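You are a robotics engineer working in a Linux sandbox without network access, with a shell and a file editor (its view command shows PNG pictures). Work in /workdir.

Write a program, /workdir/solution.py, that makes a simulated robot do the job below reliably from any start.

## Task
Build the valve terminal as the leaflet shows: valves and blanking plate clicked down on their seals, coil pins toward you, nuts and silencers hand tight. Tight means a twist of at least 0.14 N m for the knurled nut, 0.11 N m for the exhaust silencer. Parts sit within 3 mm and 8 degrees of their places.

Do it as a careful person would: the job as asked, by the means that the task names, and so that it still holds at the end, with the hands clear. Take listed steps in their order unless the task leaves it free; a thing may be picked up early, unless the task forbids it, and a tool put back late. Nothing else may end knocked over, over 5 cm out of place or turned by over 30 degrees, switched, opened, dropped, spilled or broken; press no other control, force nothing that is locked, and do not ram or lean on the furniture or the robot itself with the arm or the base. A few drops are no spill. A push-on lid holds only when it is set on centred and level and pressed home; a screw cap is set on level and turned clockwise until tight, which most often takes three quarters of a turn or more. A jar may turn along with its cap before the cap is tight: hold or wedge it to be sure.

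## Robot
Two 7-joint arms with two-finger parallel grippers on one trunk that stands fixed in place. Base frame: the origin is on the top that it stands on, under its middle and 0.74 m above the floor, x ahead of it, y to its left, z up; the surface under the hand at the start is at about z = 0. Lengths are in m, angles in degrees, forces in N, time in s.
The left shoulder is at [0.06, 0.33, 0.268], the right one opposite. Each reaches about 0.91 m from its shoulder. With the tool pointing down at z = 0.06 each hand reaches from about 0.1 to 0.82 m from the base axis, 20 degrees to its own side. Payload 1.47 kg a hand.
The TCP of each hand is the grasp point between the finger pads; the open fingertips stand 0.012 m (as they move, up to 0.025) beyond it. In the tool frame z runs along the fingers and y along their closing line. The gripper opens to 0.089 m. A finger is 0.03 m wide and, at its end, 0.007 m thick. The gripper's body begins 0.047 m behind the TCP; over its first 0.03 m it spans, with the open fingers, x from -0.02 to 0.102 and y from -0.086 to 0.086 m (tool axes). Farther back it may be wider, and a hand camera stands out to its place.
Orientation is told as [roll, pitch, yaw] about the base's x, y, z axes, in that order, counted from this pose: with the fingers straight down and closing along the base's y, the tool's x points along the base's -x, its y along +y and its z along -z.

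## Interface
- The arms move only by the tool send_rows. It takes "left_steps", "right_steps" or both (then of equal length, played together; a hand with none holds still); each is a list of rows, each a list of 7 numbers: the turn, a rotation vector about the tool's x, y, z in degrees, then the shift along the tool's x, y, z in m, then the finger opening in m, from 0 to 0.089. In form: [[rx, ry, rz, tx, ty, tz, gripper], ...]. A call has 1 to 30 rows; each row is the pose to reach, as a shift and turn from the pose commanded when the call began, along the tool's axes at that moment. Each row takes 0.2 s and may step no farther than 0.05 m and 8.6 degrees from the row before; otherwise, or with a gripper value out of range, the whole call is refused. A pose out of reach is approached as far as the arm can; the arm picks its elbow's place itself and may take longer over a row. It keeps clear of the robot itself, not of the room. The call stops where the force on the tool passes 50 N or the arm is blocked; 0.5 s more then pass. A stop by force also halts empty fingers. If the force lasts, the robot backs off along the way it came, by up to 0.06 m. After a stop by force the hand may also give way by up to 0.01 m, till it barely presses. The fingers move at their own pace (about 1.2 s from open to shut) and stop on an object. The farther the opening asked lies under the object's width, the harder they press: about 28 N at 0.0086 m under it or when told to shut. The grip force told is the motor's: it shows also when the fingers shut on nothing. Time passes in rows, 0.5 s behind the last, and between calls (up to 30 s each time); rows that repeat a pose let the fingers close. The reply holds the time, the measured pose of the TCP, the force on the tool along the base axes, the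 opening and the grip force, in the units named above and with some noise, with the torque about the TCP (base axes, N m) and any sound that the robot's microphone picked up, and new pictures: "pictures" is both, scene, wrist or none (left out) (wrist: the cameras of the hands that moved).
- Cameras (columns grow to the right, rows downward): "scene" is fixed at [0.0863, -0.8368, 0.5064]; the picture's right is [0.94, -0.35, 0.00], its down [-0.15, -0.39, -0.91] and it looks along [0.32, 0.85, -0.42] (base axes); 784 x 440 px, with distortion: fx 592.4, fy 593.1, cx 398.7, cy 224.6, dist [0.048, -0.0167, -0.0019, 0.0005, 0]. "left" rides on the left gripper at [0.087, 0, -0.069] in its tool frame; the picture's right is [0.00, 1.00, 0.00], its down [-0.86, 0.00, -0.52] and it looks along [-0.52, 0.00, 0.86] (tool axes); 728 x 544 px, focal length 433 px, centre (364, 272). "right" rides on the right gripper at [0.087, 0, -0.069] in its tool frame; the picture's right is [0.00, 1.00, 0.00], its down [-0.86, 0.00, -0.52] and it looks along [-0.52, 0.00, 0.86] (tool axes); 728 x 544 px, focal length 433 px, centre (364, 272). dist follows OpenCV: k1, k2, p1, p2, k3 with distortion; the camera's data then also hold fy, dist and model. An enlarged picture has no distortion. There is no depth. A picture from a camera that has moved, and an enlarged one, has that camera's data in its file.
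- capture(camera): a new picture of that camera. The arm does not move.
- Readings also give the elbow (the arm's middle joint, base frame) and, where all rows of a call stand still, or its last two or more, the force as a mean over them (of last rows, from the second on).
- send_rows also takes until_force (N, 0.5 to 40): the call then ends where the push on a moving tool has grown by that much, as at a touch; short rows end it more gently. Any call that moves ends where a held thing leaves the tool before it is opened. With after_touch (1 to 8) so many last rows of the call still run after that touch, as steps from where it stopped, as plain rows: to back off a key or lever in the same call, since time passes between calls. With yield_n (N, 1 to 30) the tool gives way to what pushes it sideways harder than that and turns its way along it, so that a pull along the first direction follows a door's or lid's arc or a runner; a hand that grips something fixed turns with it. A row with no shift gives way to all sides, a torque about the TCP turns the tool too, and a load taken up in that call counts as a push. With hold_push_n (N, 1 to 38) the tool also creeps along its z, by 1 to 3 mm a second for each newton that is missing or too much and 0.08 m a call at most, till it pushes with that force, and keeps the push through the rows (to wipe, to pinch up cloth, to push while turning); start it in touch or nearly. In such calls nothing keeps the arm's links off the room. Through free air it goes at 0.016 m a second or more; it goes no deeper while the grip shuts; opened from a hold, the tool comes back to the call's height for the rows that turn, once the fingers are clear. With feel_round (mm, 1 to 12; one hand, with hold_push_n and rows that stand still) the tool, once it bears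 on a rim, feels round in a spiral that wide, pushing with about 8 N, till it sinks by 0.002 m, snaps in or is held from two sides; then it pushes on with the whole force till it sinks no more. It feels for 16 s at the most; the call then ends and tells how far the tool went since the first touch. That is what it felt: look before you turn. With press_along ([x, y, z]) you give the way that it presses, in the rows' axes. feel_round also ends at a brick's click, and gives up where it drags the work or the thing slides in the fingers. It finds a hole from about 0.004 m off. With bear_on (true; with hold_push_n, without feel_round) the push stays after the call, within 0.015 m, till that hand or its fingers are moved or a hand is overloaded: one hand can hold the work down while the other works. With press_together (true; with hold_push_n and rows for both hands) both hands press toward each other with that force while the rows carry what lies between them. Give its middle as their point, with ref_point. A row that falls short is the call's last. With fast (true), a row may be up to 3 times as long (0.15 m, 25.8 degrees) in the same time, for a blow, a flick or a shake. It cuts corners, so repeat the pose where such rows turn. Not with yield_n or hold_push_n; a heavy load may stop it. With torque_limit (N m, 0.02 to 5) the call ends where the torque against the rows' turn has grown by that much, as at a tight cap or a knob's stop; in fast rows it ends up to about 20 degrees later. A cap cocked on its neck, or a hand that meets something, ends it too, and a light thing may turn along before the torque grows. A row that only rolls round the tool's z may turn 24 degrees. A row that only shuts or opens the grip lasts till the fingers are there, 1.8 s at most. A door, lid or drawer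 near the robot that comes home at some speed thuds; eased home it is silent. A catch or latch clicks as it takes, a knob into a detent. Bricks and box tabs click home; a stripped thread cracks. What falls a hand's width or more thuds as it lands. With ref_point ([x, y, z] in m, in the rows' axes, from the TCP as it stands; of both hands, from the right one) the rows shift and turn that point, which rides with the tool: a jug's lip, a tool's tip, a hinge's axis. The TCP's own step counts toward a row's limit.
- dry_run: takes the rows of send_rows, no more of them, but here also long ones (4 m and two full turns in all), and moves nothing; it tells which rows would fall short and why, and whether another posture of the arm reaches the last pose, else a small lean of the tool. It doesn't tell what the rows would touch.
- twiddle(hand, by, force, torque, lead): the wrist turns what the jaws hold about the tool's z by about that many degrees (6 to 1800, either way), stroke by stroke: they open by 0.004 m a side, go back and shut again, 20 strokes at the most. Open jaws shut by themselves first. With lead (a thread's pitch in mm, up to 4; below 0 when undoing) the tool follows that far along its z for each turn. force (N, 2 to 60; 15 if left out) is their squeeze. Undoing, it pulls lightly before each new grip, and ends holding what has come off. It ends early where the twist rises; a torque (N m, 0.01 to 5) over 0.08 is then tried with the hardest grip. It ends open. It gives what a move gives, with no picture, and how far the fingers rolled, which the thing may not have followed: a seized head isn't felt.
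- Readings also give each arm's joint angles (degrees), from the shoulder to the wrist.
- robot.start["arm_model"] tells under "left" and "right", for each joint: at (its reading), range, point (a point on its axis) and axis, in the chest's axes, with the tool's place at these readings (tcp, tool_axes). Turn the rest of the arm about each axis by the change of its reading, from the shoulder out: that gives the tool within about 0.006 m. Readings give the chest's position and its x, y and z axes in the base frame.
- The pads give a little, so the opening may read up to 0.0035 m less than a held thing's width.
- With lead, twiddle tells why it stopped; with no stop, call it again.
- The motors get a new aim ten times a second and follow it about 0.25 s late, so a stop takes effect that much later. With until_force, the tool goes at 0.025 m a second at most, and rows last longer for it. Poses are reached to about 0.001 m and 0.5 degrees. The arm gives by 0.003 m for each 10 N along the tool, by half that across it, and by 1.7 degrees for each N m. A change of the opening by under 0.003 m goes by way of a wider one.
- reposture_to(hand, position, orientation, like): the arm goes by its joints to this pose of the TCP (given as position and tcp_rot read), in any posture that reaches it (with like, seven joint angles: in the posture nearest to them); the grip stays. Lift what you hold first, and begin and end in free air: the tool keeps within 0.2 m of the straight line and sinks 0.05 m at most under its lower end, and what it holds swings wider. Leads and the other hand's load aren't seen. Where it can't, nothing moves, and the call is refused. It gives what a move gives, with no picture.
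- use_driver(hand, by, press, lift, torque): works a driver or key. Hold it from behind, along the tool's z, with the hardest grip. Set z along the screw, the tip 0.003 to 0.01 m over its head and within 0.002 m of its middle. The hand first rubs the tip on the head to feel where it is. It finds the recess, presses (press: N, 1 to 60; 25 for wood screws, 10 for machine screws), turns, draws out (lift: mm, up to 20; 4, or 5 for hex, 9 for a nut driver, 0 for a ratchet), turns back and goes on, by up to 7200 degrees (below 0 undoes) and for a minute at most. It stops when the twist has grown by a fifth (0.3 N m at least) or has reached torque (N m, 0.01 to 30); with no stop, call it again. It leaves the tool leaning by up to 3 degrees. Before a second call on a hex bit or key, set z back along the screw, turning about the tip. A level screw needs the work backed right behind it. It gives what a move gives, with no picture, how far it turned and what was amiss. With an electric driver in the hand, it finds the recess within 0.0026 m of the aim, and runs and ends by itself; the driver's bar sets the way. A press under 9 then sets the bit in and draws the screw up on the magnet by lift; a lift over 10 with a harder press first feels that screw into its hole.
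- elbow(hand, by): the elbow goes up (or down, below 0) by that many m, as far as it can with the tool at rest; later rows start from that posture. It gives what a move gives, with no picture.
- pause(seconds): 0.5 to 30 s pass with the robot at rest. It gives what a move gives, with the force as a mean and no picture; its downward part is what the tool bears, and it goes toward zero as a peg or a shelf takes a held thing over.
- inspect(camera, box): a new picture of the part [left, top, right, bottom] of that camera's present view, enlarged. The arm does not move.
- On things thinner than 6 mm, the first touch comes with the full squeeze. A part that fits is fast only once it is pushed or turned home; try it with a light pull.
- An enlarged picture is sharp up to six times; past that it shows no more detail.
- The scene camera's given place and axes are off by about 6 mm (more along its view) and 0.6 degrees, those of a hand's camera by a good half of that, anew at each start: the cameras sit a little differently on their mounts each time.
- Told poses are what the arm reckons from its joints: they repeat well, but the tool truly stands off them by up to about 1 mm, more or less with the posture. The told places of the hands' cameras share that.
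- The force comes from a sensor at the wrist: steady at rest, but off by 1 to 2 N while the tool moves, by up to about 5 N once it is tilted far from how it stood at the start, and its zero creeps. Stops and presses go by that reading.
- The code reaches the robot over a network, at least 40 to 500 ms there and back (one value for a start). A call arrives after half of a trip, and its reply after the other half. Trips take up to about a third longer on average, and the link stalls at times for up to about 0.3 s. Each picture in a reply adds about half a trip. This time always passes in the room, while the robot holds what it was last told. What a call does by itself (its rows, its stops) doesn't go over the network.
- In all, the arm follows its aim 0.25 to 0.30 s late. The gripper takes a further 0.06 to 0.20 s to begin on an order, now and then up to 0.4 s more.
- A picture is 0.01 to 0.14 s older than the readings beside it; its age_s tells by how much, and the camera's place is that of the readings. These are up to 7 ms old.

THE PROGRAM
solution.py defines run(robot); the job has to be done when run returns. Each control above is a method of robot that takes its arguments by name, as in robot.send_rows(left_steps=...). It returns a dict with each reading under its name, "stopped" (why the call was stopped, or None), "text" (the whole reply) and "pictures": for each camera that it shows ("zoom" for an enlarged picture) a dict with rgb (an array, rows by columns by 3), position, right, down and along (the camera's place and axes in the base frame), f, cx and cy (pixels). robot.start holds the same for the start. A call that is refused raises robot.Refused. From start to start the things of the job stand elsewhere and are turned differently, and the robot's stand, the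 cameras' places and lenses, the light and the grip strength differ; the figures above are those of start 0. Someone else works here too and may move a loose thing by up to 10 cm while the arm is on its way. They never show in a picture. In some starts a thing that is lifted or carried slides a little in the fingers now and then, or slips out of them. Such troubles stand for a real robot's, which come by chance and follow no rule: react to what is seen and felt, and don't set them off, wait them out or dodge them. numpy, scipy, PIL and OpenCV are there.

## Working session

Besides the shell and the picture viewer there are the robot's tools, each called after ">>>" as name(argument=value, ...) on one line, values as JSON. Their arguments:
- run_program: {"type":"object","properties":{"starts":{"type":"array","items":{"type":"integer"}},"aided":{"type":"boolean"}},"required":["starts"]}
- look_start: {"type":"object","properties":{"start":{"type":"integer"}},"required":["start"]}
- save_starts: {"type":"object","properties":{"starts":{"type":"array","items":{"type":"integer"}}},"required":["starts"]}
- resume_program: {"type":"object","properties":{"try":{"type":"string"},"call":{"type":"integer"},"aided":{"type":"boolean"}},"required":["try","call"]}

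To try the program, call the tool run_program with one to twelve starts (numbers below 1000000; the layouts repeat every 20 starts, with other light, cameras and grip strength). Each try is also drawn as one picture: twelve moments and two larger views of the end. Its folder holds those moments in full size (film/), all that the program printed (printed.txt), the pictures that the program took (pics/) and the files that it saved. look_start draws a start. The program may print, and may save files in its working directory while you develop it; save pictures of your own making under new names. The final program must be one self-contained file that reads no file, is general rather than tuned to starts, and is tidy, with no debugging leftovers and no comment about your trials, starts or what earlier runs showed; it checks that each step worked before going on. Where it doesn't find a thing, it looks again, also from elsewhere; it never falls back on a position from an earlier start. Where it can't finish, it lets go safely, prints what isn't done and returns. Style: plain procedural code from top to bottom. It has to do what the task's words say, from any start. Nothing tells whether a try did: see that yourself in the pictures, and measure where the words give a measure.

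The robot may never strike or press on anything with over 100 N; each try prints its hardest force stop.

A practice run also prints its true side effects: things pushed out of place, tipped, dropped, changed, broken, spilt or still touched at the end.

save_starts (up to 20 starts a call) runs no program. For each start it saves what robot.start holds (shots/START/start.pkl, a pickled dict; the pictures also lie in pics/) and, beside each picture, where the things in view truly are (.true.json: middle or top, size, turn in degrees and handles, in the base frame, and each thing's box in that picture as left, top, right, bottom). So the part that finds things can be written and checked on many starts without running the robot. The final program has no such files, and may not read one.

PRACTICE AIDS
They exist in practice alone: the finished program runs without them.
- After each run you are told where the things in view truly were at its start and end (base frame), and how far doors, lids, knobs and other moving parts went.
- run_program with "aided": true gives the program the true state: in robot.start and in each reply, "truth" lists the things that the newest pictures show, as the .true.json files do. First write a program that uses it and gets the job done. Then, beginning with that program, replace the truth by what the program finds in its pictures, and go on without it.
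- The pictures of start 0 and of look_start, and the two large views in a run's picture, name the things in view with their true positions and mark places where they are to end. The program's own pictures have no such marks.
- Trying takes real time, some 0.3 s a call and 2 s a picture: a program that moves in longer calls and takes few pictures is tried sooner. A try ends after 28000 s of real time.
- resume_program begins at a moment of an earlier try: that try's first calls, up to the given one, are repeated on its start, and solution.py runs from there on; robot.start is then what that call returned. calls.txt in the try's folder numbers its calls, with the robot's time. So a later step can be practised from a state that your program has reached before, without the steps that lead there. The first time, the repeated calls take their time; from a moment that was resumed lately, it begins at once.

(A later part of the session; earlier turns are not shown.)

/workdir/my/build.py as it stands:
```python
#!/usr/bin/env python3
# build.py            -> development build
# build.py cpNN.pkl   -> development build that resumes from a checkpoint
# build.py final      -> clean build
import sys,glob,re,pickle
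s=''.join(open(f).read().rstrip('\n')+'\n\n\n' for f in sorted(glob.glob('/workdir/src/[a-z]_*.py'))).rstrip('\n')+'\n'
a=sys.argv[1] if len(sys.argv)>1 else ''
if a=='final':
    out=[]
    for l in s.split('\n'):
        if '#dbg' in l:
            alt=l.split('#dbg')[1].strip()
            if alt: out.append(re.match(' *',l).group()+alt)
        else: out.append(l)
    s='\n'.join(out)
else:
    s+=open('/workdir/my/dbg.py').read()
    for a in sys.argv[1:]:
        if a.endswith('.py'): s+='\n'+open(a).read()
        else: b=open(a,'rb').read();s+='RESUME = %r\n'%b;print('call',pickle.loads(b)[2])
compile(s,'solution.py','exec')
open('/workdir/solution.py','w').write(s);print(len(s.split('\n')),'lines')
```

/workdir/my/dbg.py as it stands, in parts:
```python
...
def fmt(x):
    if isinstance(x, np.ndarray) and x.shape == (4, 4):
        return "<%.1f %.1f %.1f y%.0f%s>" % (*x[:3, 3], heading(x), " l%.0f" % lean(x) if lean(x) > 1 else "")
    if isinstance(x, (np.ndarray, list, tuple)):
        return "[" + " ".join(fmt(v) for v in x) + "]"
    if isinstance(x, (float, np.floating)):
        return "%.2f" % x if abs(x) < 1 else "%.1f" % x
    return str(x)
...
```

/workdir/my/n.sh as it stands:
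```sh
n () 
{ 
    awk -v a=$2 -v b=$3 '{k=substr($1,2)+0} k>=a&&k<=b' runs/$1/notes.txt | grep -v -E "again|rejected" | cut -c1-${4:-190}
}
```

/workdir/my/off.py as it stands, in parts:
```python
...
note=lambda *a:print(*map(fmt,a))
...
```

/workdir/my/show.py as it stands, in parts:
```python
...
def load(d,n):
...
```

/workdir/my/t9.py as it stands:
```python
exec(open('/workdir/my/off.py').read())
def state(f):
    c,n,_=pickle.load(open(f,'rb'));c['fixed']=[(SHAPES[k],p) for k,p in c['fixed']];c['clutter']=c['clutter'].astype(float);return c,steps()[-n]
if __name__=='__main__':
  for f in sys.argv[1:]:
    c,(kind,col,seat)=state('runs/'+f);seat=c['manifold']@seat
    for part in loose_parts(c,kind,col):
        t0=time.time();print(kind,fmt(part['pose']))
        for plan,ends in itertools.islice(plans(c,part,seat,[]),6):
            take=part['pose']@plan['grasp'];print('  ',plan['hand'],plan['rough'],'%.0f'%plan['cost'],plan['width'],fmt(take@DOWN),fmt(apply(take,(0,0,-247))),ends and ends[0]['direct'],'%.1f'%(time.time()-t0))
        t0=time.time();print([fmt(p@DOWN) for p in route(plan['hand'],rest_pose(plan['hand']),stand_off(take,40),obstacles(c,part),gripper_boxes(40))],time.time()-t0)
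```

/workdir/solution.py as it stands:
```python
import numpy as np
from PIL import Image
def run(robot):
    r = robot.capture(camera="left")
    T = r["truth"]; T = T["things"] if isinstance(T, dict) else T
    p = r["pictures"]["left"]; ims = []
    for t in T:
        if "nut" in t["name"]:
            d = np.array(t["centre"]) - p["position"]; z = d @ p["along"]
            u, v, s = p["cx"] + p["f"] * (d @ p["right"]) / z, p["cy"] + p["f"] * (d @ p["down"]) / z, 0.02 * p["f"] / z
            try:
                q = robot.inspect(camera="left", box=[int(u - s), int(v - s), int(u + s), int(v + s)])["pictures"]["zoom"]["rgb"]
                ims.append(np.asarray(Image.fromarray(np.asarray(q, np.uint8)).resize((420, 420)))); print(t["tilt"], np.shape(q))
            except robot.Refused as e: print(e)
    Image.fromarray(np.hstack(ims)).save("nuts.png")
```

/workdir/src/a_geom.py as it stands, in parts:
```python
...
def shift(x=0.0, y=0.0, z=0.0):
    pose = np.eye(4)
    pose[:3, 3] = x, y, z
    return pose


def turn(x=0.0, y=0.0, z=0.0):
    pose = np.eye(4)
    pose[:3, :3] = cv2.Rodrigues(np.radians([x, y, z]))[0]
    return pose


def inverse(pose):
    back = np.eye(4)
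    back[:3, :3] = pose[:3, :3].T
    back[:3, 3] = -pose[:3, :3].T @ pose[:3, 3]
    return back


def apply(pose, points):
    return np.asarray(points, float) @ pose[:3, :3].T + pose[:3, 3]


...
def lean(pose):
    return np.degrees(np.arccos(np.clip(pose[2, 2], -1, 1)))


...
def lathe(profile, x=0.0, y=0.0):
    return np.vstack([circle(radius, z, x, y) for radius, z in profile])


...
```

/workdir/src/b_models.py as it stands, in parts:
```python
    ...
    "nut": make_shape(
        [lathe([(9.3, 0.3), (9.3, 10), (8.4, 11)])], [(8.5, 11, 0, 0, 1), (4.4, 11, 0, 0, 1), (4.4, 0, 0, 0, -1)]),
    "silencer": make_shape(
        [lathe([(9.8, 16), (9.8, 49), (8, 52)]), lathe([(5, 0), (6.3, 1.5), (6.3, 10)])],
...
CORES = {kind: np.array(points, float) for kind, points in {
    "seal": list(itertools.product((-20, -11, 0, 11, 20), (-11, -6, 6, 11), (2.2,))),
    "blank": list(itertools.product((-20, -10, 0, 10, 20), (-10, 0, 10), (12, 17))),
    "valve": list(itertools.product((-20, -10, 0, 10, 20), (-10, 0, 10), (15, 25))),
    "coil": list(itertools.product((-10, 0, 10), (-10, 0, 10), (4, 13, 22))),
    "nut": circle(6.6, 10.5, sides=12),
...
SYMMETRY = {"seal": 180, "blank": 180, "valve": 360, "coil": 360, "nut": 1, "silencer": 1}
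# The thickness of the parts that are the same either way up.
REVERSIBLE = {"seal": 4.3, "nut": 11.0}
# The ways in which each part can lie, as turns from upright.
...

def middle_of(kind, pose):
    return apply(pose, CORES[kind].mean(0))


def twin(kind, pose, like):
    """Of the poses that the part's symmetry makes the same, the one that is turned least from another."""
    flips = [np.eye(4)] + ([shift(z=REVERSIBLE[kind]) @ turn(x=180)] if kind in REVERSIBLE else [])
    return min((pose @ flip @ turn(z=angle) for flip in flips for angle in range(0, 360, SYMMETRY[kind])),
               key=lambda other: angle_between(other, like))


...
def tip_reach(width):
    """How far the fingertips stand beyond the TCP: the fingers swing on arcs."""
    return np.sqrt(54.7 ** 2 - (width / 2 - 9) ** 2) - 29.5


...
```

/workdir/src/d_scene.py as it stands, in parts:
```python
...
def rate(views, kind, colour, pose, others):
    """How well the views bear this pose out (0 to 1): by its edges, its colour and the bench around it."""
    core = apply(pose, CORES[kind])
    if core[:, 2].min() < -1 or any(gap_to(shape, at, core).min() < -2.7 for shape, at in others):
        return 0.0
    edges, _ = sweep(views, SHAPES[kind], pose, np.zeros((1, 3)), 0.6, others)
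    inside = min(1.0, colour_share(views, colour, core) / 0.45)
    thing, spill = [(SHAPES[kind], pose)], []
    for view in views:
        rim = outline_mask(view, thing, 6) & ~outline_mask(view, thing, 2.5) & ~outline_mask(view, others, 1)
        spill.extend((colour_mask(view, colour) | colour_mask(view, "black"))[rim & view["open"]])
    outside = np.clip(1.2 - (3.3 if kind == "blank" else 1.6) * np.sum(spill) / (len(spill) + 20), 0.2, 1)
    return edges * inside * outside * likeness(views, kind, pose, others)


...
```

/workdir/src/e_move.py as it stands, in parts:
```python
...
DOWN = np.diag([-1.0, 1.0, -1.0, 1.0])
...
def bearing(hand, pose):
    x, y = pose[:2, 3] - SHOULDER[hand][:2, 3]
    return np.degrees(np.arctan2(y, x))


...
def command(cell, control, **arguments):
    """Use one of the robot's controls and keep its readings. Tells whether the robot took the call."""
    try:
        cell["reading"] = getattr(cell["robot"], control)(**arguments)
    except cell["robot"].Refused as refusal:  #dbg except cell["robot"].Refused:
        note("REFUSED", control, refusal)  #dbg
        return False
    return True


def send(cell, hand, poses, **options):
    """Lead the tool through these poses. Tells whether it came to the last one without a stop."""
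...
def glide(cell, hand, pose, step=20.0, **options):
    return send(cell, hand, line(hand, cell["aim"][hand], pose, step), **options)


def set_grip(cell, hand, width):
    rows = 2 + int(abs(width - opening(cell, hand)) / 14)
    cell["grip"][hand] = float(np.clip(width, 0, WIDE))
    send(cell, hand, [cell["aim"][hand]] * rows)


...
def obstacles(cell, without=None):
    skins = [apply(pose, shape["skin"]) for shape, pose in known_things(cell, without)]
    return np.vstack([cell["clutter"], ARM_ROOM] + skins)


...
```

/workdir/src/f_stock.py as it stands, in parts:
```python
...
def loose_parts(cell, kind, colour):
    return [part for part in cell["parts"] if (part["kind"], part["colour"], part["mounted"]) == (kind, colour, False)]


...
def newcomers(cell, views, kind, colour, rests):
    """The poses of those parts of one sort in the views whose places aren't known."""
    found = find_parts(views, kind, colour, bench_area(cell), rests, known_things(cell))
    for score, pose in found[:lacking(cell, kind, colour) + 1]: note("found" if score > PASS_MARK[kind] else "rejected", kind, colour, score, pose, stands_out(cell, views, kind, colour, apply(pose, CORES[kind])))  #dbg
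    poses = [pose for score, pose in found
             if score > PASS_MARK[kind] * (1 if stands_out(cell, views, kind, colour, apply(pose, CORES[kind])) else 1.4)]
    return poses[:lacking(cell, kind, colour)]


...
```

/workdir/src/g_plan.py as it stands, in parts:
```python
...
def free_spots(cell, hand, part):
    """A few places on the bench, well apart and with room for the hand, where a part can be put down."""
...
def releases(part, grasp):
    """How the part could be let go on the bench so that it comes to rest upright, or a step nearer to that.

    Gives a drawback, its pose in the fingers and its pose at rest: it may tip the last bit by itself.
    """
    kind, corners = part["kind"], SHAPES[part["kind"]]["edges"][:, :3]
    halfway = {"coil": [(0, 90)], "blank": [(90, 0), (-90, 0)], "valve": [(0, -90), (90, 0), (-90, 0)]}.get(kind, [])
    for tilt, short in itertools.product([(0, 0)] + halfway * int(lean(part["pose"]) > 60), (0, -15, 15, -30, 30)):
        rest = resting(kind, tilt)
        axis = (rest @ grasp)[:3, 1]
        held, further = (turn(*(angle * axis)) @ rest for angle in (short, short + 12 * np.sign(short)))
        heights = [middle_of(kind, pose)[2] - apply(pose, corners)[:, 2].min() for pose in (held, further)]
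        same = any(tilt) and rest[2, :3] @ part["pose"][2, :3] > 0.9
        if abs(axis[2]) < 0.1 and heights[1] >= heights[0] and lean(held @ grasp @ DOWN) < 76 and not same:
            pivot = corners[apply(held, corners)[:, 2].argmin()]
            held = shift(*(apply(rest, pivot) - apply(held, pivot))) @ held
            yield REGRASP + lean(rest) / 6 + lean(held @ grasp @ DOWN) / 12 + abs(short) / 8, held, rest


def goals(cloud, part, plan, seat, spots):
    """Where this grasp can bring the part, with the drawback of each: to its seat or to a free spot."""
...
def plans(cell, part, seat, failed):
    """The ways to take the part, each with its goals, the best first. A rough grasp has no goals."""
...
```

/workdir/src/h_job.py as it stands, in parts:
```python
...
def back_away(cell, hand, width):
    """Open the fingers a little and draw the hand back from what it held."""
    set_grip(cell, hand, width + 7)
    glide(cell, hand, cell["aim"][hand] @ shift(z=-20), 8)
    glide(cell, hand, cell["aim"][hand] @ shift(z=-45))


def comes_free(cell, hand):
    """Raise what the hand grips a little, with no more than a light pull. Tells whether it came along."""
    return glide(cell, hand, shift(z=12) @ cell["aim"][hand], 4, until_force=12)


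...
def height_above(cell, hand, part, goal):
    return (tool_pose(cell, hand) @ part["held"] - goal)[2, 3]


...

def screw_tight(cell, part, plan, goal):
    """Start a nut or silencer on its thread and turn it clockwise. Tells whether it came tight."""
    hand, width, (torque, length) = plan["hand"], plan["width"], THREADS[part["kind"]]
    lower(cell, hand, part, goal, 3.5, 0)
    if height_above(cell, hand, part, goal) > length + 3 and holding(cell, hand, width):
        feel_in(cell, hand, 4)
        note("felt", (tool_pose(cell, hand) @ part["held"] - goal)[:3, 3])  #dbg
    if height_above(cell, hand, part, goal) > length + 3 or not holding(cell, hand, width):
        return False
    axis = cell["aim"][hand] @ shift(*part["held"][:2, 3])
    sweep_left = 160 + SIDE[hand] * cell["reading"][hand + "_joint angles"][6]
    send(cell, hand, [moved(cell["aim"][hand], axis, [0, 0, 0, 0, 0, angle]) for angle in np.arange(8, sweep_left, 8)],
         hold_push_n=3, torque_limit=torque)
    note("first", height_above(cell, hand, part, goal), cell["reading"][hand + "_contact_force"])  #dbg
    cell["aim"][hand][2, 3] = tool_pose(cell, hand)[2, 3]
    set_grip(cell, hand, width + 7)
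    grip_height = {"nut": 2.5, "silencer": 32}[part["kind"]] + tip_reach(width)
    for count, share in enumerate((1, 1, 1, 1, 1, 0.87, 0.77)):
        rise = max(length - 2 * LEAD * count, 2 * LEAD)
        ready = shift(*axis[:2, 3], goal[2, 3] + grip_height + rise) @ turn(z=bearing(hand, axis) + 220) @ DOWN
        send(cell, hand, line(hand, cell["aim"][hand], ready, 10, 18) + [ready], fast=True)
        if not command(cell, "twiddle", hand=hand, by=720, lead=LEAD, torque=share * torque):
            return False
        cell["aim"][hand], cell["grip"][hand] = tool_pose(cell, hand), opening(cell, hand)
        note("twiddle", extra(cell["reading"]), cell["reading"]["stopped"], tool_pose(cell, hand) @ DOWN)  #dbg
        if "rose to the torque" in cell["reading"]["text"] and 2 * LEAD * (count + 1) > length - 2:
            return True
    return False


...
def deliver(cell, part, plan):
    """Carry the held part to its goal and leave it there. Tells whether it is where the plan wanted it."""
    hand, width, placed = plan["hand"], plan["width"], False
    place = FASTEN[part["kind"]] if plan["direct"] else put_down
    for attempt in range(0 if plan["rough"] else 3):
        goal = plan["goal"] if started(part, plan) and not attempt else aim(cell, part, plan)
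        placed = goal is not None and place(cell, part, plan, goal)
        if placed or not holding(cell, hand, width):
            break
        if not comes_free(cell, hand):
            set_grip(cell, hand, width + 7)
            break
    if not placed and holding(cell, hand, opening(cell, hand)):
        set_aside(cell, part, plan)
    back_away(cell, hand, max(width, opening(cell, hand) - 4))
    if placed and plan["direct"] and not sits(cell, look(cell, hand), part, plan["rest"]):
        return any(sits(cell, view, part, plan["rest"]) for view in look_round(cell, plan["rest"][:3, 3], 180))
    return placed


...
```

```bash
cd /workdir && cp -r src my/src_v3 && python3 - <<'E'
import re
def sub(f,a,b,n=1):
    s=open(f).read(); assert s.count(a)>=1,(f,a); open(f,'w').write(s.replace(a,b) if n==0 else s.replace(a,b,n))
B='src/b_models.py'
sub(B,'''        [lathe([(9.3, 0.3), (9.3, 10), (8.4, 11)])], [(8.5, 11, 0, 0, 1), (4.4, 11, 0, 0, 1), (4.4, 0, 0, 0, -1)]),''',
'''        [lathe([(9.3, 0.3), (9.3, 10), (8.4, 11)])],
        [(radius, z, 0, 0, side) for radius in (8.5, 4.4) for z, side in ((11, 1), (0, -1))]),''')
sub(B,'''# The thickness of the parts that are the same either way up.
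REVERSIBLE = {"seal": 4.3, "nut": 11.0}''','''# The move that turns over a part that looks the same either way up.
OVER = {"seal": shift(z=4.3) @ turn(x=180), "nut": shift(z=11) @ turn(x=180)}''')
sub(B,'''def middle_of(kind, pose):
    return apply(pose, CORES[kind].mean(0))
''','''def core_of(kind, pose):
    return apply(pose @ OVER[kind] if kind in OVER and lean(pose) > 120 else pose, CORES[kind])


def middle_of(kind, pose):
    return core_of(kind, pose).mean(0)
''')
sub(B,'''([shift(z=REVERSIBLE[kind]) @ turn(x=180)] if kind in REVERSIBLE else [])''','''([OVER[kind]] if kind in OVER else [])''')
sub('src/d_scene.py','core = apply(pose, CORES[kind])','core = core_of(kind, pose)')
sub('src/f_stock.py','apply(pose, CORES[kind])','core_of(kind, pose)',0)
G='src/g_plan.py'
sub(G,'''    halfway = {"coil": [(0, 90)], "blank": [(90, 0), (-90, 0)], "valve": [(0, -90), (90, 0), (-90, 0)]}.get(kind, [])
''','''    halfway = {"coil": [(0, 90)], "blank": [(90, 0), (-90, 0)], "valve": [(0, -90), (90, 0), (-90, 0)],
               "nut": [90 * grasp[:2, 1], -90 * grasp[:2, 1]]}.get(kind, [])
    balance = OVER[kind][:3, 3] / 2 if kind in OVER else CORES[kind].mean(0)
''')
sub(G,'heights = [middle_of(kind, pose)[2] - ','heights = [apply(pose, balance)[2] - ')
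sub('src/e_move.py','''    except cell["robot"].Refused as refusal:
        note("dry''','''    except cell["robot"].Refused as refusal:  #dbg except cell["robot"].Refused:
        note("dry''')
E
grep -n "REVERSIBLE\|CORES" src/*.py; cat my/off.py; cat > my/t10.py <<'E'
__name__='x'
exec(open('/workdir/my/t9.py').read())
c,(kind,col,seat)=state('runs/015_start40/cp17.pkl');seat=c['manifold']@seat
part=loose_parts(c,kind,col)[0]
spot=free_spots(c,'right',part)[0]
part['pose']=spot@OVER['nut']
for step in range(3):
    t0=time.time();print(kind,fmt(part['pose']));best=None
    for plan,ends in itertools.islice(plans(c,part,seat,[]),4):
        take=part['pose']@plan['grasp'];best=best or ends
        print('  ',plan['hand'],plan['rough'],'%.0f'%plan['cost'],fmt(take@DOWN),'nut in tool',fmt(apply(inverse(plan['grasp']),(0,0,5.5))-(0,0,tip_reach(18.6))),ends and (ends[0]['direct'],fmt(ends[0]['goal']),fmt(ends[0]['goal']@plan['grasp']@DOWN)),'%.1f'%(time.time()-t0))
    part['pose']=best[0]['rest']
E
python3 my/build.py; python3 my/t10.py
```

```text
src/b_models.py:46:CORES = {kind: np.array(points, float) for kind, points in {
src/b_models.py:86:    return apply(pose @ OVER[kind] if kind in OVER and lean(pose) > 120 else pose, CORES[kind])
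src/g_plan.py:98:    balance = OVER[kind][:3, 3] / 2 if kind in OVER else CORES[kind].mean(0)
import glob,json,pickle,time,sys,os
for f in sorted(glob.glob('/workdir/src/[a-z]_*.py')): exec(compile(open(f).read(),f,'exec'))
exec(open('/workdir/my/dbg.py').read())
note=lambda *a:print(*map(fmt,a))
np.set_printoptions(precision=2,suppress=True,linewidth=170)
FM=np.ones((544,728),np.uint8)
for s in(0,1):
    P=np.array([(0,500),(40,490),(135,340),(190,340),(215,430),(170,544),(0,544)]);P[:,0]=728-P[:,0] if s else P[:,0];cv2.fillPoly(FM,[P],0)
def loadv(f):
    p=json.load(open(f[:-4]+'.json'));T=np.eye(4);T[:3,:3]=Rotation.from_matrix(np.array([p['right'],p['down'],p['along']]).T).as_matrix();T[:3,3]=np.array(p['position'])*1000
    rgb=cv2.imread(f)[:,:,::-1].copy()
    return dict(rgb=rgb,bytes=rgb.tobytes(),pose=T,told=T,f=p['f'],centre=np.array([p['cx'],p['cy']])-.5,open=FM>0,name=f,hand='left' if 'left' in f else 'right')
def draw(im,v,shape,pose,col=(0,0,255),others=()):
    for u in project(v,apply(pose,visible_edges(v,shape,pose,others)[0])): im[int(round(u[1])),int(round(u[0]))]=col
STARTS=[1,2,3,5,6,9,10,12,13,15,17,19]
def survey_views(s): return [loadv(f) for f in sorted(glob.glob(f'/workdir/runs/007_start{s}/pics/*.png'))[3:]]
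KIND={'seal plate':'seal','switching valve':'valve','blanking plate':'blank','solenoid coil':'coil','knurled nut':'nut','exhaust silencer':'silencer'}
def truth_pose(t):
    k=KIND[t['name']];c=np.array(t['centre'])*1000
    z={'seal':10.3}.get(k,0)
    P=shift(c[0],c[1],z)@turn(z=t.get('yaw',0)+90)
    return P@shift(3) if k=='coil' else P
def truth_of(s):
    L=pickle.load(open(f'/workdir/runs/007_start{s}/log.pkl','rb'));out=[]
    for tr in L[1]+[json.load(open(f)) for f in glob.glob(f'/workdir/shots/{s}/**/*.true.json',recursive=True)]:
        for t in (tr['things'] if isinstance(tr,dict) else tr):
            if t['name'] in KIND:
                P=truth_pose(t)
                if not any(k==KIND[t['name']] and apart(P,Q)<3 for k,Q in out): out.append((KIND[t['name']],P))
    return out
CAL=pickle.load(open('/workdir/my/cal.pkl','rb'))
def cal_views(s):
    V=survey_views(s)
    for v in V: v['pose']=v['told']@CAL[s,v['hand']][0]
    for h in('left','right'):
        W=[v for v in V if v['hand']==h];t=bench_tint(W,CAL[s,h][1])
        for v in W: v['tint']=t
    return V
1744 lines
nut <440.4 -155.6 11.0 y-180 l180>
   left False 47 <442.8 -141.9 26.3 y80 l60> nut in tool [-11.1 0.00 -2.8] (False, '<363.2 245.3 11.6 y-73 l105>', '<373.9 242.1 28.9 y163 l15>') 9.6
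   left False 48 <443.0 -140.6 26.3 y80 l60> nut in tool [-10.4 0.00 -1.7] (False, '<363.2 245.3 11.6 y-73 l105>', '<373.6 242.2 30.2 y163 l15>') 9.6
   right False 49 <442.8 -141.9 26.3 y80 l60> nut in tool [-11.1 0.00 -2.8] (False, '<312.5 -280.8 11.6 y-47 l105>', '<323.6 -279.1 28.9 y-171 l15>') 9.6
   right False 51 <443.0 -140.6 26.3 y80 l60> nut in tool [-10.4 0.00 -1.7] (False, '<312.5 -280.9 11.6 y-47 l105>', '<323.2 -279.1 30.2 y-171 l15>') 9.7
nut <365.8 244.5 9.3 y-17 l90>
   right False 32 <349.9 241.8 30.0 y-17 l20> nut in tool [-9.0 -0.25 -3.3] (False, '<340.2 220.5 4.7 y44 l30>', '<346.8 210.7 28.2 y-57 l60>') 1.3
   right False 33 <349.7 241.3 30.6 y-17 l20> nut in tool [-9.0 -0.00 -2.5] (False, '<340.2 220.5 4.7 y44 l30>', '<346.9 210.0 28.6 y-57 l60>') 1.4
   right False 43 <346.7 250.4 28.9 y-17 l15> nut in tool [-9.0 -0.00 -2.5] (False, '<440.4 -105.3 2.2 y-11 l15>', '<440.2 -119.0 26.7 y-91 l60>') 2.9
   left False 44 <352.0 248.8 30.5 y-17> nut in tool [-9.0 0.00 -4.0] (False, '<441.5 345.4 4.7 y-41 l30>', '<436.1 335.7 27.8 y-119 l60>') 2.9
nut <340.8 219.6 0.0 y43>
   left False 0 <340.8 219.6 26.7 y-97> nut in tool [0.00 0.00 -4.0] (True, '<349.4 -102.5 91.3 y9>', '<349.4 -102.5 118.0 y-131>') 1.0
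   left False 0 <340.8 219.6 26.7 y-117> nut in tool [0.00 0.00 -4.0] (True, '<349.4 -102.5 91.3 y29>', '<349.4 -102.5 118.0 y-131>') 1.0
   left False 0 <340.8 219.6 26.7 y-137> nut in tool [0.00 0.00 -4.0] (True, '<349.4 -102.5 91.3 y49>', '<349.4 -102.5 118.0 y-131>') 1.0
   left False 0 <340.8 219.6 26.7 y-157> nut in tool [0.00 0.00 -4.0] (True, '<349.4 -102.5 91.3 y69>', '<349.4 -102.5 118.0 y-131>') 1.0
```

```bash
cd /workdir && cat > my/sub.py <<'E'
def sub(f,a,b,n=1):
    f='/workdir/src/'+f+'.py'
    s=open(f).read(); assert s.count(a)>=1,(f,a); open(f,'w').write(s.replace(a,b) if n==0 else s.replace(a,b,n))
E
python3 - <<'E'
exec(open('/workdir/my/sub.py').read())
H='h_job'
sub(H,'''    return glide(cell, hand, shift(z=12) @ cell["aim"][hand], 4, until_force=12)''','''    return glide(cell, hand, shift(z=12) @ cell["aim"][hand], 1.3, until_force=9)''')
sub(H,'''def screw_tight(cell, part, plan, goal):''','''def upside_down(cell, part, plan):
    """Change the plan for a nut that slides down its stem without taking the thread: it is to be turned over."""
    for _, end in goals(obstacles(cell, part), part, plan, plan["goal"], free_spots(cell, plan["hand"], part)):
        if not end["direct"]:
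            plan.update(end, rest=end["rest"] @ OVER["nut"])
            note("UPSIDE DOWN", plan["goal"])  #dbg
            return


def screw_tight(cell, part, plan, goal):''')
sub(H,'''    set_grip(cell, hand, width + 7)
    grip_height = {"nut": 2.5, "silencer": 32}[part["kind"]] + tip_reach(width)
    for count, share in enumerate((1, 1, 1, 1, 1, 0.87, 0.77)):
        rise = max(length - 2 * LEAD * count, 2 * LEAD)
        ready = shift(*axis[:2, 3], goal[2, 3] + grip_height + rise) @ turn(z=bearing(hand, axis) + 220) @ DOWN
        send(''','''    if part["kind"] == "nut" and height_above(cell, hand, part, goal) < 3 and comes_free(cell, hand):
        upside_down(cell, part, plan)
        return False
    set_grip(cell, hand, width + 7)
    grip_height = {"nut": 5, "silencer": 34.5}[part["kind"]] + tip_reach(width)
    ready = shift(*axis[:2, 3], goal[2, 3] + grip_height) @ turn(z=bearing(hand, axis) + 220) @ DOWN
    for count, share in enumerate((1, 1, 1, 1, 1, 0.87, 0.77)):
        send(''')
sub(H,'''        if "rose to the torque" in''','''        if cell["grip"][hand] < width - 4:
            return False
        if "rose to the torque" in''')
sub(H,'''    place = FASTEN[part["kind"]] if plan["direct"] else put_down
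    for attempt in range(0 if plan["rough"] else 3):
''','''    for attempt in range(0 if plan["rough"] else 3):
        place = FASTEN[part["kind"]] if plan["direct"] else put_down
''')
E
cat > my/mkcp.py <<'E'
# mkcp.py run call steps_left [parts_from_call] -> my/cp.pkl
import pickle,sys
d='/workdir/runs/'+sys.argv[1];n=int(sys.argv[2])
c=pickle.load(open(f'{d}/v{n:03d}.pkl','rb'))['cell']
if len(sys.argv)>4: c['parts']=pickle.load(open(f'{d}/v{int(sys.argv[4]):03d}.pkl','rb'))['cell']['parts'];c['missing']=[]
pickle.dump((c,int(sys.argv[3]),n),open('/workdir/my/cp.pkl','wb'))
E
python3 my/mkcp.py 015_start40 509 3 512; python3 my/build.py my/cp.pkl
```

```text
call 509
1758 lines
```

>>> resume_program(try="015_start40", call=509, aided=true)

```text
start 40: the program ran to its end; ended at 1873 s after 224 calls; force stops 0; side effects: none; picture: runs/018_start40/film.png
truly, at the start (base frame, m): seal plate middle [0.22, 0.094, 0.012], turned -90.0 degrees; solenoid coil middle [0.407, -0.164, 0.014], turned -32.0 degrees; seal plate middle [0.22, 0.032, 0.012], turned -90.0 degrees; solenoid coil middle [0.283, -0.281, 0.014], turned 153.0 degrees; seal plate middle [0.22, -0.03, 0.012], turned -90.0 degrees; seal plate middle [0.22, -0.092, 0.012], turned -90.0 degrees; solenoid coil middle [0.099, -0.237, 0.014], turned 2.0 degrees; seal plate middle [0.22, -0.154, 0.012], turned -90.0 degrees; solenoid coil middle [0.356, -0.233, 0.014], turned 1.0 degrees; switching valve middle [0.408, 0.185, 0.033], turned 59.0 degrees; knurled nut middle [0.137, -0.051, 0.006], turned -52.0 degrees; switching valve middle [0.21, 0.366, 0.033], turned -127.0 degrees; knurled nut middle [0.129, -0.163, 0.006], turned -179.0 degrees; blanking plate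 middle [0.323, 0.176, 0.009], turned 35.0 degrees; switching valve middle [0.489, 0.241, 0.033], turned -108.0 degrees; knurled nut middle [0.456, 0.106, 0.006], turned 89.0 degrees
truly, at the end (base frame, m): seal plate middle [0.34, -0.102, 0.032], turned -91.0 degrees; solenoid coil middle [0.346, 0.042, 0.078], turned -92.0 degrees; solenoid coil middle [0.346, -0.053, 0.08], turned -90.0 degrees; solenoid coil middle [0.346, -0.102, 0.078], turned -94.0 degrees; solenoid coil middle [0.346, 0.006, 0.078], turned -92.0 degrees; switching valve middle [0.34, 0.042, 0.068], turned -92.0 degrees; knurled nut middle [0.349, 0.006, 0.097], turned -13.0 degrees; switching valve middle [0.34, 0.006, 0.068], turned -92.0 degrees; knurled nut middle [0.349, -0.102, 0.097], turned -2.0 degrees; blanking plate middle [0.34, -0.03, 0.044], turned -90.0 degrees; switching valve middle [0.34, -0.056, 0.07], turned -91.0 degrees; knurled nut middle [0.349, 0.042, 0.097], turned 68.0 degrees; switching valve middle [0.34, -0.102, 0.068], turned -92.0 degrees; knurled nut middle [0.349, -0.047, 0.099], turned -163.0 degrees; exhaust silencer middle [0.34, 0.092, 0.046], turned 59.0 degrees; exhaust silencer middle [0.34, -0.152, 0.046], turned -71.0 degrees
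The terminal is built.
```

```bash
cd /workdir; sed -i 's/"again|rejected"/"   again |rejected"/' my/n.sh; . my/n.sh; n 018_start40 509 700 200 | grep -v " held "
```

```text
#510 ===== 17 nut grey t 1208.4 real 1
#511 plan left direct 0.70 w 18.6 <133.7 -127.8 0.0 y-0> <133.7 -127.8 26.7 y-160> <349.4 -102.5 118.0 y-131> <349.4 -102.5 91.3 y29> 0
#513 close look True True [-1.0 -0.05 0.00] 0.00 truth[1.3 1.8 0.00]
#520 marks 0.87 [-1.1 -1.6 0.01]
#520 off [1.9 3.6 30.9] [-0.20 -0.23 0.22]
#522 marks 0.88 [-1.2 -1.7 -0.09]
#522 off [-0.14 -0.66 14.7] [-0.22 -0.16 0.18]
#524 off [0.03 -0.70 15.1] [-0.26 -0.16 0.19]
#526 off [-0.01 -0.71 15.1] [-0.27 -0.14 0.20]
#528 off [0.04 0.62 15.0] [-0.29 -0.14 0.19]
#529 lowered [0.08 1.00 0.26] [0.10 -0.80 0.50]
#531 first 0.07 [1.8 -0.40 3.0]
#532 UPSIDE DOWN <415.8 194.5 0.0 y-41>
#535 off [-0.68 1.8 28.7] [-0.23 0.06 -0.04]
#537 off [0.02 -0.46 14.8] [-0.26 0.09 -0.05]
#538 lowered [0.42 -0.25 -0.42] [0.50 -0.40 0.30]
#544 plan left put down 48.2 w 18.6 <415.8 194.5 11.0 y139 l180> <413.6 208.1 26.3 y99 l60> <373.9 242.1 28.9 y163 l15> <363.2 245.3 11.5 y175 l105> 0
#546 close look True True [1.3 -0.46 0.00] 0.00 truth[-0.05 -0.01 -11.0]
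#553 off [-1.3 -1.1 30.8] [-0.05 0.10 -0.29]
#555 off [-0.05 0.16 14.9] [-0.07 0.12 -0.28]
#556 lowered [0.63 1.1 0.93] [0.50 -0.70 0.70]
#561 plan right put down 32.1 w 18.6 <365.8 244.5 9.3 y163 l90> <349.9 241.8 30.0 y-17 l20> <346.9 210.8 28.2 y-56 l60> <340.2 220.5 4.7 y106 l30> 0
#563 close look True True [0.13 3.0 -0.00] 0.96 truth[-5.0 0.50 -12.3]
#570 off [-1.3 -0.45 29.9] [0.02 0.01 -0.01]
#582 found nut grey 0.59 <368.4 195.8 0.0 y-0> True
#588 examined nut [368.4 195.8 12.0] 0.54 <368.3 195.6 0.0 y-0> TRUE [368, 197, 6] y245.0 t180
#589 plan left direct 0.13 w 18.6 <368.3 195.6 0.0 y-0> <368.3 195.6 26.7 y-100> <349.4 -102.5 118.0 y-131> <349.4 -102.5 91.3 y-31> 0
#591 close look True True [-0.60 -0.76 0.00] 0.00 truth[0.25 2.2 0.00]
#598 marks 0.87 [-1.3 -1.1 0.16]
#598 off [1.4 -0.05 30.2] [-0.08 0.17 0.41]
#600 marks 0.91 [-1.2 -1.2 0.02]
#600 off [0.24 0.50 15.2] [-0.05 0.18 0.47]
#602 off [0.23 0.10 15.5] [-0.11 0.19 0.47]
#603 lowered [0.09 0.02 0.38] [-0.30 -0.30 2.5]
#604 first 0.58 [2.6 -0.60 3.9]
#605 UPSIDE DOWN <415.8 194.5 0.0 y-101>
#608 off [0.00 -0.83 30.0] [0.03 -0.03 0.01]
#610 off [-0.20 0.06 14.7] [0.01 0.02 0.01]
#611 lowered [0.53 0.72 -0.10] [0.20 -0.40 0.10]
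#617 plan left put down 48.2 w 18.6 <415.8 194.5 11.0 y79 l180> <413.6 208.1 26.3 y99 l60> <374.0 242.3 28.9 y165 l15> <363.2 245.3 11.6 y159 l105> 0
#619 close look True True [0.79 0.71 0.00] 0.00 truth[0.42 -0.17 -11.0]
#626 off [-0.75 -1.1 31.1] [-0.17 -0.01 -0.04]
#628 off [0.41 0.66 15.2] [-0.18 0.02 -0.03]
#629 lowered [0.92 0.87 1.4] [0.20 -0.50 0.40]
#634 plan right put down 32.1 w 18.6 <365.8 244.5 9.3 y165 l90> <349.9 241.4 30.0 y-15 l20> <441.0 -116.2 28.2 y-88 l60> <440.4 -104.5 4.7 y128 l30> 0
#636 close look True True [0.33 4.3 -0.00] 0.65 truth[-5.2 0.17 -13.3]
#643 off [-0.57 0.25 31.3] [0.16 -0.22 0.03]
#645 off [0.38 0.15 15.6] [0.20 -0.19 0.05]
#646 lowered [1.0 -0.02 -0.94] [-0.30 0.00 1.7]
#650 plan right direct 0.55 w 18.6 <440.4 -105.6 0.0 y132> <440.4 -105.6 26.7 y-68> <349.4 -102.5 118.0 y-37> <349.4 -102.5 91.3 y163> 0
#652 close look True True [0.71 1.8 0.00] 0.00 truth[-0.13 -0.28 0.00]
#659 marks 0.73 [-0.41 0.99 0.01]
#659 off [0.71 -1.1 30.8] [-0.40 0.26 -0.13]
#661 marks 0.72 [-0.32 1.0 -0.06]
#661 off [-0.81 -0.17 15.0] [-0.40 0.26 -0.13]
#663 off [0.56 0.79 15.2] [-0.39 0.25 -0.13]
#665 off [-0.75 -0.44 15.0] [-0.44 0.18 -0.17]
#667 off [0.43 -0.15 15.1] [-0.43 0.21 -0.13]
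#668 lowered [1.1 0.49 8.7] [0.00 -0.60 0.60]
#670 first 7.3 [-1.7 -0.90 3.9]
#673 twiddle [fingers rolled: 720.0 strokes: 5] None <349.8 -101.7 119.5 y77>
#675 twiddle [fingers rolled: 720.0 strokes: 5] None <350.1 -101.7 118.8 y78>
#677 twiddle [fingers rolled: 445.0 strokes: 5 stopped: the twist at the wrist rose to the torque asked for] the twist at the wrist rose to the torque asked for <349.6 -101.7 118.9 y140>
#681 marks 0.78 [-0.03 0.44 0.01]
#681 sits 0.70 1.0 [-0.08 -0.40 0.11] [1.2 0.92 -0.00] TRUE [349, -102, 97] y88.0 t0
#681 ===== 18 silencer brown t 1672.4 real 722
#682 plan right direct 0.01 w 19.6 <275.2 -47.6 0.0 y-0> <275.2 -47.6 59.2 y-20> <340.7 91.6 78.5 y-19> <340.7 91.6 19.3 y1> 0
#684 close look True True [-0.68 1.00 0.00] 0.00 
#691 marks 0.79 [-0.95 1.6 0.02]
#691 off [-0.74 -1.9 32.8] [-0.01 0.01 0.37]
#693 marks 0.57 [-2.0 1.6 0.01]
#693 off [1.6 0.26 16.9] [-0.01 -0.05 0.35]
#695 off [-0.33 -0.36 17.6] [0.02 -0.06 0.36]
#696 lowered [0.94 0.75 5.3] [-0.30 0.40 1.3]
#698 first 4.3 [0.10 -3.5 2.8]
```

```bash
cd /workdir && awk '($1>=529 && $1<=534) || ($1>=567 && $1<=574) || ($1>=603 && $1<=607)' runs/018_start40/trace.txt | cut -c1-240; . my/n.sh;  n 018_start40 545 572 200 | grep " held "; python3 my/show.py p 018_start40 566 570 598 602 659 667
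```

```text
529 1231.4 left <349.0 -103.0 118.0 y-131> [0.69 1.8 -0.18] w 18.3 23.3 F [0.10 -0.80 0.50] J [15, 23, 44, 114, -21, 51, 120] {'until_force': 3.5} []
530 1238.0 left <348.5 -102.3 117.7 y-11> [1.4 2.0 -0.48] w 18.0 23.6 F [3.5 -0.80 2.5] J [-8, 48, 78, 111, -53, 67, -100] {'hold_push_n': 3, 'torque_limit': 0.2} []
531 1239.5 left <348.1 -102.7 117.8 y-43> [0.64 1.4 -0.38] w 18.0 22.7 F [1.8 -0.40 3.0] J [-8, 52, 80, 111, -56, 70, -130] {'hold_push_n': 3, 'torque_limit': 0.2} []
532 1242.1 left <348.3 -102.0 128.7 y-43> [0.84 2.1 -1.1] w 18.0 23.1 F [0.20 -0.40 -0.10] J [-9, 52, 82, 110, -55, 71, -131] {'until_force': 9} []
533 1244.8 left <347.9 -102.1 140.2 y-43> [0.44 2.0 -1.6] w 18.0 23.5 F [0.50 -0.60 0.00] J [-10, 51, 83, 110, -54, 72, -131] {'until_force': 9} []
534 1250.0 left <416.1 196.4 54.9 y159> [0.00 2.6 -2.6] w 18.0 23.2 F [0.60 -0.40 0.00] J [-59, 12, 77, 147, -22, 32, 16] {'fast': True} []
567 1324.5 right <350.4 244.5 42.2 y-16 l20> [-0.34 -0.70 -0.56] w 18.0 24.6 F [-0.60 -0.20 0.30] J [37, 41, 27, 104, -30, 22, -82] {'until_force': 9} []
568 1325.9 right <342.0 217.9 95.0 y-17 l20> [-0.91 -0.99 -0.73] w 18.0 24.1 F [-0.20 -0.10 0.30] J [31, 31, 32, 111, -26, 24, -84] {} []
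569 1329.8 right <346.0 209.9 57.5 y-56 l60> [-0.22 -0.65 -1.5] w 18.0 23.9 F [-0.20 -0.40 0.80] J [-6, 68, 63, 109, 9, 25, -100] {'fast': True} []
571 1331.2 right <347.6 210.2 43.6 y-56 l60> [0.06 -0.80 -0.42] w 8.7 0.1 F [-0.40 0.00 1.0] J [-5, 70, 62, 108, 9, 25, -101] {} []
572 1332.7 right <347.6 210.3 43.7 y-56 l60> [0.06 -0.70 -0.32] w 25.7 0.1 F [-0.50 0.00 0.60] J [-5, 70, 62, 108, 9, 25, -101] {} []
573 1334.0 right <356.6 196.0 53.2 y-56 l60> [-0.52 -0.58 -0.84] w 25.7 0.1 F [-0.20 -0.10 0.60] J [-8, 69, 63, 109, 9, 27, -101] {} []
574 1335.4 right <378.4 163.7 75.6 y-56 l60> [-0.28 -0.43 -0.97] w 25.7 0.1 F [-0.50 -0.20 0.80] J [-14, 66, 64, 111, 9, 31, -101] {} []
603 1387.0 left <349.0 -103.6 118.0 y-131> [0.51 -0.83 0.24] w 18.3 25.3 F [-0.30 -0.30 2.5] J [-64, -39, 111, 112, 43, 61, 77] {'until_force': 3.5} []
604 1393.4 left <348.9 -103.1 118.2 y-3> [1.4 -0.83 0.44] w 18.3 25.9 F [2.6 -0.60 3.9] J [-89, -21, 143, 114, 16, 50, -138] {'hold_push_n': 3, 'torque_limit': 0.2} []
605 1396.1 left <347.7 -102.7 128.4 y-3> [0.22 -0.43 -1.8] w 18.3 25.8 F [0.60 -0.20 -0.10] J [-88, -20, 142, 114, 15, 51, -137] {'until_force': 9} []
606 1398.8 left <348.0 -102.3 141.1 y-3> [0.52 -0.03 -1.1] w 18.3 25.8 F [0.60 -0.50 0.00] J [-88, -18, 141, 113, 14, 53, -137] {'until_force': 9} []
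607 1403.3 left <415.7 193.5 56.1 y159> [-0.25 -0.39 -1.2] w 18.3 25.6 F [0.40 -0.50 0.10] J [-100, -4, 122, 147, 7, 30, -5] {'fast': True} []
#549 held 0.91 1.0 change [-0.11 -0.35 -0.00] [-0.00 -0.01 0.00] [0.51]
#553 held 0.76 1.0 change [0.07 -0.05 -0.00] [0.00 0.01 -0.00] [0.44 0.40 0.37 0.40 0.35 0.40]
#555 held 0.81 1.0 change [0.00 -0.02 -0.00] [0.00 0.01 -0.00] [0.44 0.40 0.37 0.40 0.34 0.40]
#566 held 0.94 1.0 change [0.13 0.75 0.00] [-0.00 0.05 0.00] [0.51]
#570 held 0.97 1.0 change [0.01 0.02 0.00] [0.00 0.04 -0.00] [0.67 0.60 0.55 0.59 0.45 0.52]
```

View /workdir/my/t.png

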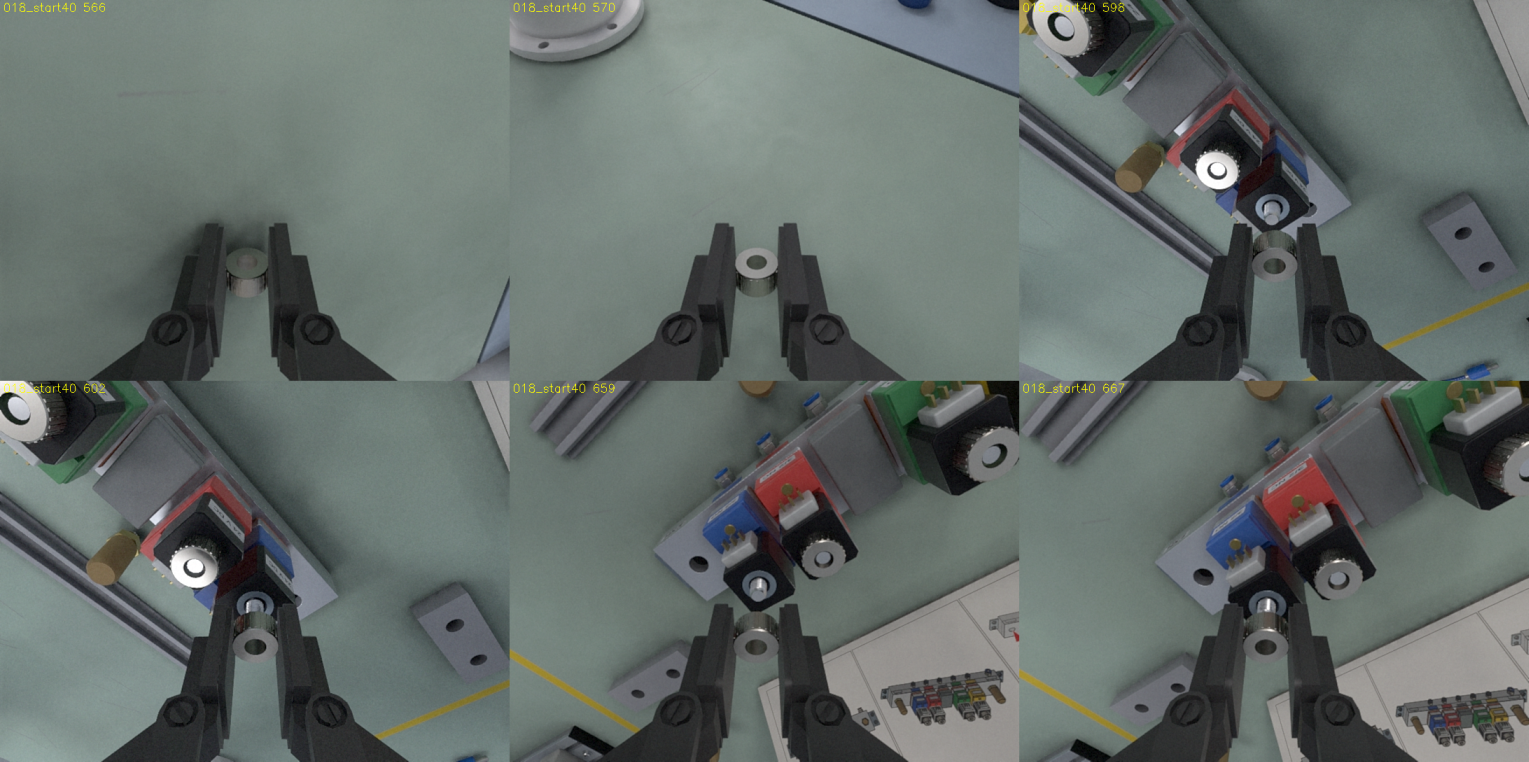

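```bash
cd /workdir && awk '($1>=668 && $1<=690)' runs/018_start40/trace.txt | cut -c1-200;  python3 my/show.py p 018_start40 667 681 684 691; grep -h "twiddle" runs/015_start4[12]/notes.txt | cut -c1-60,130-220 | head -30
```

```text
668 1518.9 right <350.4 -101.4 126.1 y-37> [1.0 0.78 8.4] w 18.9 26.2 F [0.00 -0.60 0.60] J [-23, -20, 61, 145, 23, 48, -122] {'until_force': 3.5} ["stopped in row 7 (right hand): the force on the too
669 1525.6 right <350.2 -100.4 124.8 y83> [-0.77 0.02 -1.3] w 18.9 25.7 F [-1.1 -1.3 3.7] J [-46, -57, 77, 141, 59, 72, 91] {'hold_push_n': 3, 'torque_limit': 0.2} []
670 1527.2 right <350.7 -100.9 124.7 y43> [-0.35 -0.04 -1.4] w 18.9 26.1 F [-1.7 -0.90 3.9] J [-48, -63, 77, 140, 62, 77, 129] {'hold_push_n': 3, 'torque_limit': 0.2} []
671 1528.4 right <350.6 -101.1 123.4 y43> [-0.45 -0.24 -1.3] w 26.0 0.0 F [-0.70 0.00 0.80] J [-48, -62, 77, 140, 62, 77, 129] {} []
672 1531.9 right <350.1 -101.1 120.6 y-101> [-0.30 -0.36 -0.84] w 26.0 0.0 F [-0.70 0.00 0.50] J [-26, -21, 64, 146, 27, 47, -61] {'fast': True} []
674 1587.5 right <350.1 -100.1 121.1 y-102> [-0.30 0.64 -0.34] w 73.2 0.1 F [-0.80 -0.30 0.80] J [2, -12, 36, 146, 10, 43, -47] {'fast': True} []
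676 1632.2 right <350.0 -101.0 121.0 y-102> [-0.40 -0.26 -0.44] w 28.8 0.0 F [-0.60 0.00 1.0] J [13, -11, 26, 147, 7, 43, -45] {'fast': True} []
678 1669.9 right <349.6 -101.7 118.9 y140> [0.00 0.00 0.00] w 32.5 0.2 F [-0.50 0.10 0.80] J [-5, -13, 44, 147, 13, 43, 68] {} []
679 1671.1 right <349.2 -101.3 138.6 y140> [-0.40 0.45 -0.30] w 32.5 0.1 F [-0.40 -0.20 1.2] J [-4, -16, 42, 145, 15, 48, 66] {} []
680 1672.4 right <349.3 -101.9 184.7 y140> [-0.32 -0.04 0.80] w 32.5 0.0 F [-0.40 -0.10 0.70] J [-3, -22, 39, 141, 16, 57, 64] {} []
683 1677.3 right <274.9 -47.5 129.0 y-20> [-0.27 0.09 -0.19] w 29.1 0.1 F [-0.30 0.00 1.1] J [35, -14, 18, 149, 6, 45, -112] {'fast': True} []
685 1681.0 right <275.0 -46.6 59.7 y-20> [-0.46 -0.01 0.24] w 29.1 0.1 F [-0.20 0.00 1.2] J [34, -3, 19, 152, 2, 30, -108] {'until_force': 7} []
686 1682.6 right <275.0 -46.7 59.7 y-20> [-0.46 -0.11 0.24] w 19.5 26.2 F [-0.40 0.10 1.3] J [34, -3, 19, 152, 2, 30, -108] {} []
688 1685.4 right <274.9 -46.6 71.3 y-20> [-0.56 -0.01 -0.16] w 19.5 26.4 F [-0.20 -0.30 0.40] J [34, -5, 19, 152, 3, 33, -109] {'until_force': 9} []
689 1686.8 right <274.8 -47.9 129.0 y-20> [-0.37 -0.31 -0.19] w 19.5 26.2 F [-0.60 -0.20 0.00] J [35, -14, 18, 149, 6, 45, -112] {} []
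690 1689.8 right <339.9 90.8 112.0 y-18> [-0.82 0.04 0.15] w 19.5 25.9 F [-0.50 -0.20 0.50] J [37, 16, 21, 118, -8, 47, -100] {'fast': True} []
#389 twiddle [fingers rolled: 720.0 strokes: 5] None <348.0 
#391 twiddle [fingers rolled: 720.0 strokes: 5] None <349.3 
#393 twiddle [fingers rolled: 469.0 strokes: 5 stopped: the st rose to the torque asked for <348.7 142.5 119.6 y111>
#421 twiddle [fingers rolled: 720.0 strokes: 5] None <348.8 
#423 twiddle [fingers rolled: 720.0 strokes: 5] None <349.2 
#425 twiddle [fingers rolled: 480.0 strokes: 5 stopped: the st rose to the torque asked for <349.2 106.4 118.5 y103>
#470 twiddle [fingers rolled: 720.0 strokes: 5] None <348.6 
#472 twiddle [fingers rolled: 720.0 strokes: 5] None <349.1 
#474 twiddle [fingers rolled: 496.0 strokes: 5 stopped: the st rose to the torque asked for <348.3 34.4 119.3 y-173>
#500 twiddle [fingers rolled: 720.0 strokes: 5] None <348.0 
#502 twiddle [fingers rolled: 720.0 strokes: 5] None <348.6 
#504 twiddle [fingers rolled: 496.0 strokes: 5 stopped: the st rose to the torque asked for <348.8 -2.3 119.2 y179>
#535 twiddle [fingers rolled: 0.0 strokes: 0 stopped: the ja40.5 191.9 81.2 y-78>
#537 twiddle [fingers rolled: 0.0 strokes: 0 stopped: the ja41.5 191.7 78.6 y-78>
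#539 twiddle [fingers rolled: 0.0 strokes: 0 stopped: the ja41.5 191.7 79.4 y-78>
#541 twiddle [fingers rolled: 0.0 strokes: 0 stopped: the ja40.7 191.9 79.1 y-78>
#543 twiddle [fingers rolled: 0.0 strokes: 0 stopped: the ja40.8 191.8 79.1 y-78>
#545 twiddle [fingers rolled: 0.0 strokes: 0 stopped: the ja41.3 192.1 78.9 y-78>
#547 twiddle [fingers rolled: 0.0 strokes: 0 stopped: the ja40.6 191.8 79.0 y-78>
#623 twiddle [fingers rolled: 720.0 strokes: 5] None <340.2 
#625 twiddle [fingers rolled: 109.0 strokes: 3 stopped: the st rose to the torque asked for <340.0 192.3 78.4 y124>
#653 twiddle [fingers rolled: 720.0 strokes: 5] None <340.5 
#655 twiddle [fingers rolled: 335.0 strokes: 4 stopped: the st rose to the torque asked for <339.6 -51.7 78.1 y50>
#458 twiddle [fingers rolled: 720.0 strokes: 5] None <399.3 
#460 twiddle [fingers rolled: 720.0 strokes: 5] None <400.1 
#462 twiddle [fingers rolled: 520.0 strokes: 5 stopped: the st rose to the torque asked for <399.2 141.2 119.7 y48>
#486 twiddle [fingers rolled: 720.0 strokes: 5] None <398.8 
#488 twiddle [fingers rolled: 720.0 strokes: 5] None <399.4 
#490 twiddle [fingers rolled: 519.0 strokes: 5 stopped: the st rose to the torque asked for <398.9 104.5 119.2 y78>
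#514 twiddle [fingers rolled: 720.0 strokes: 5] None <400.5 
```

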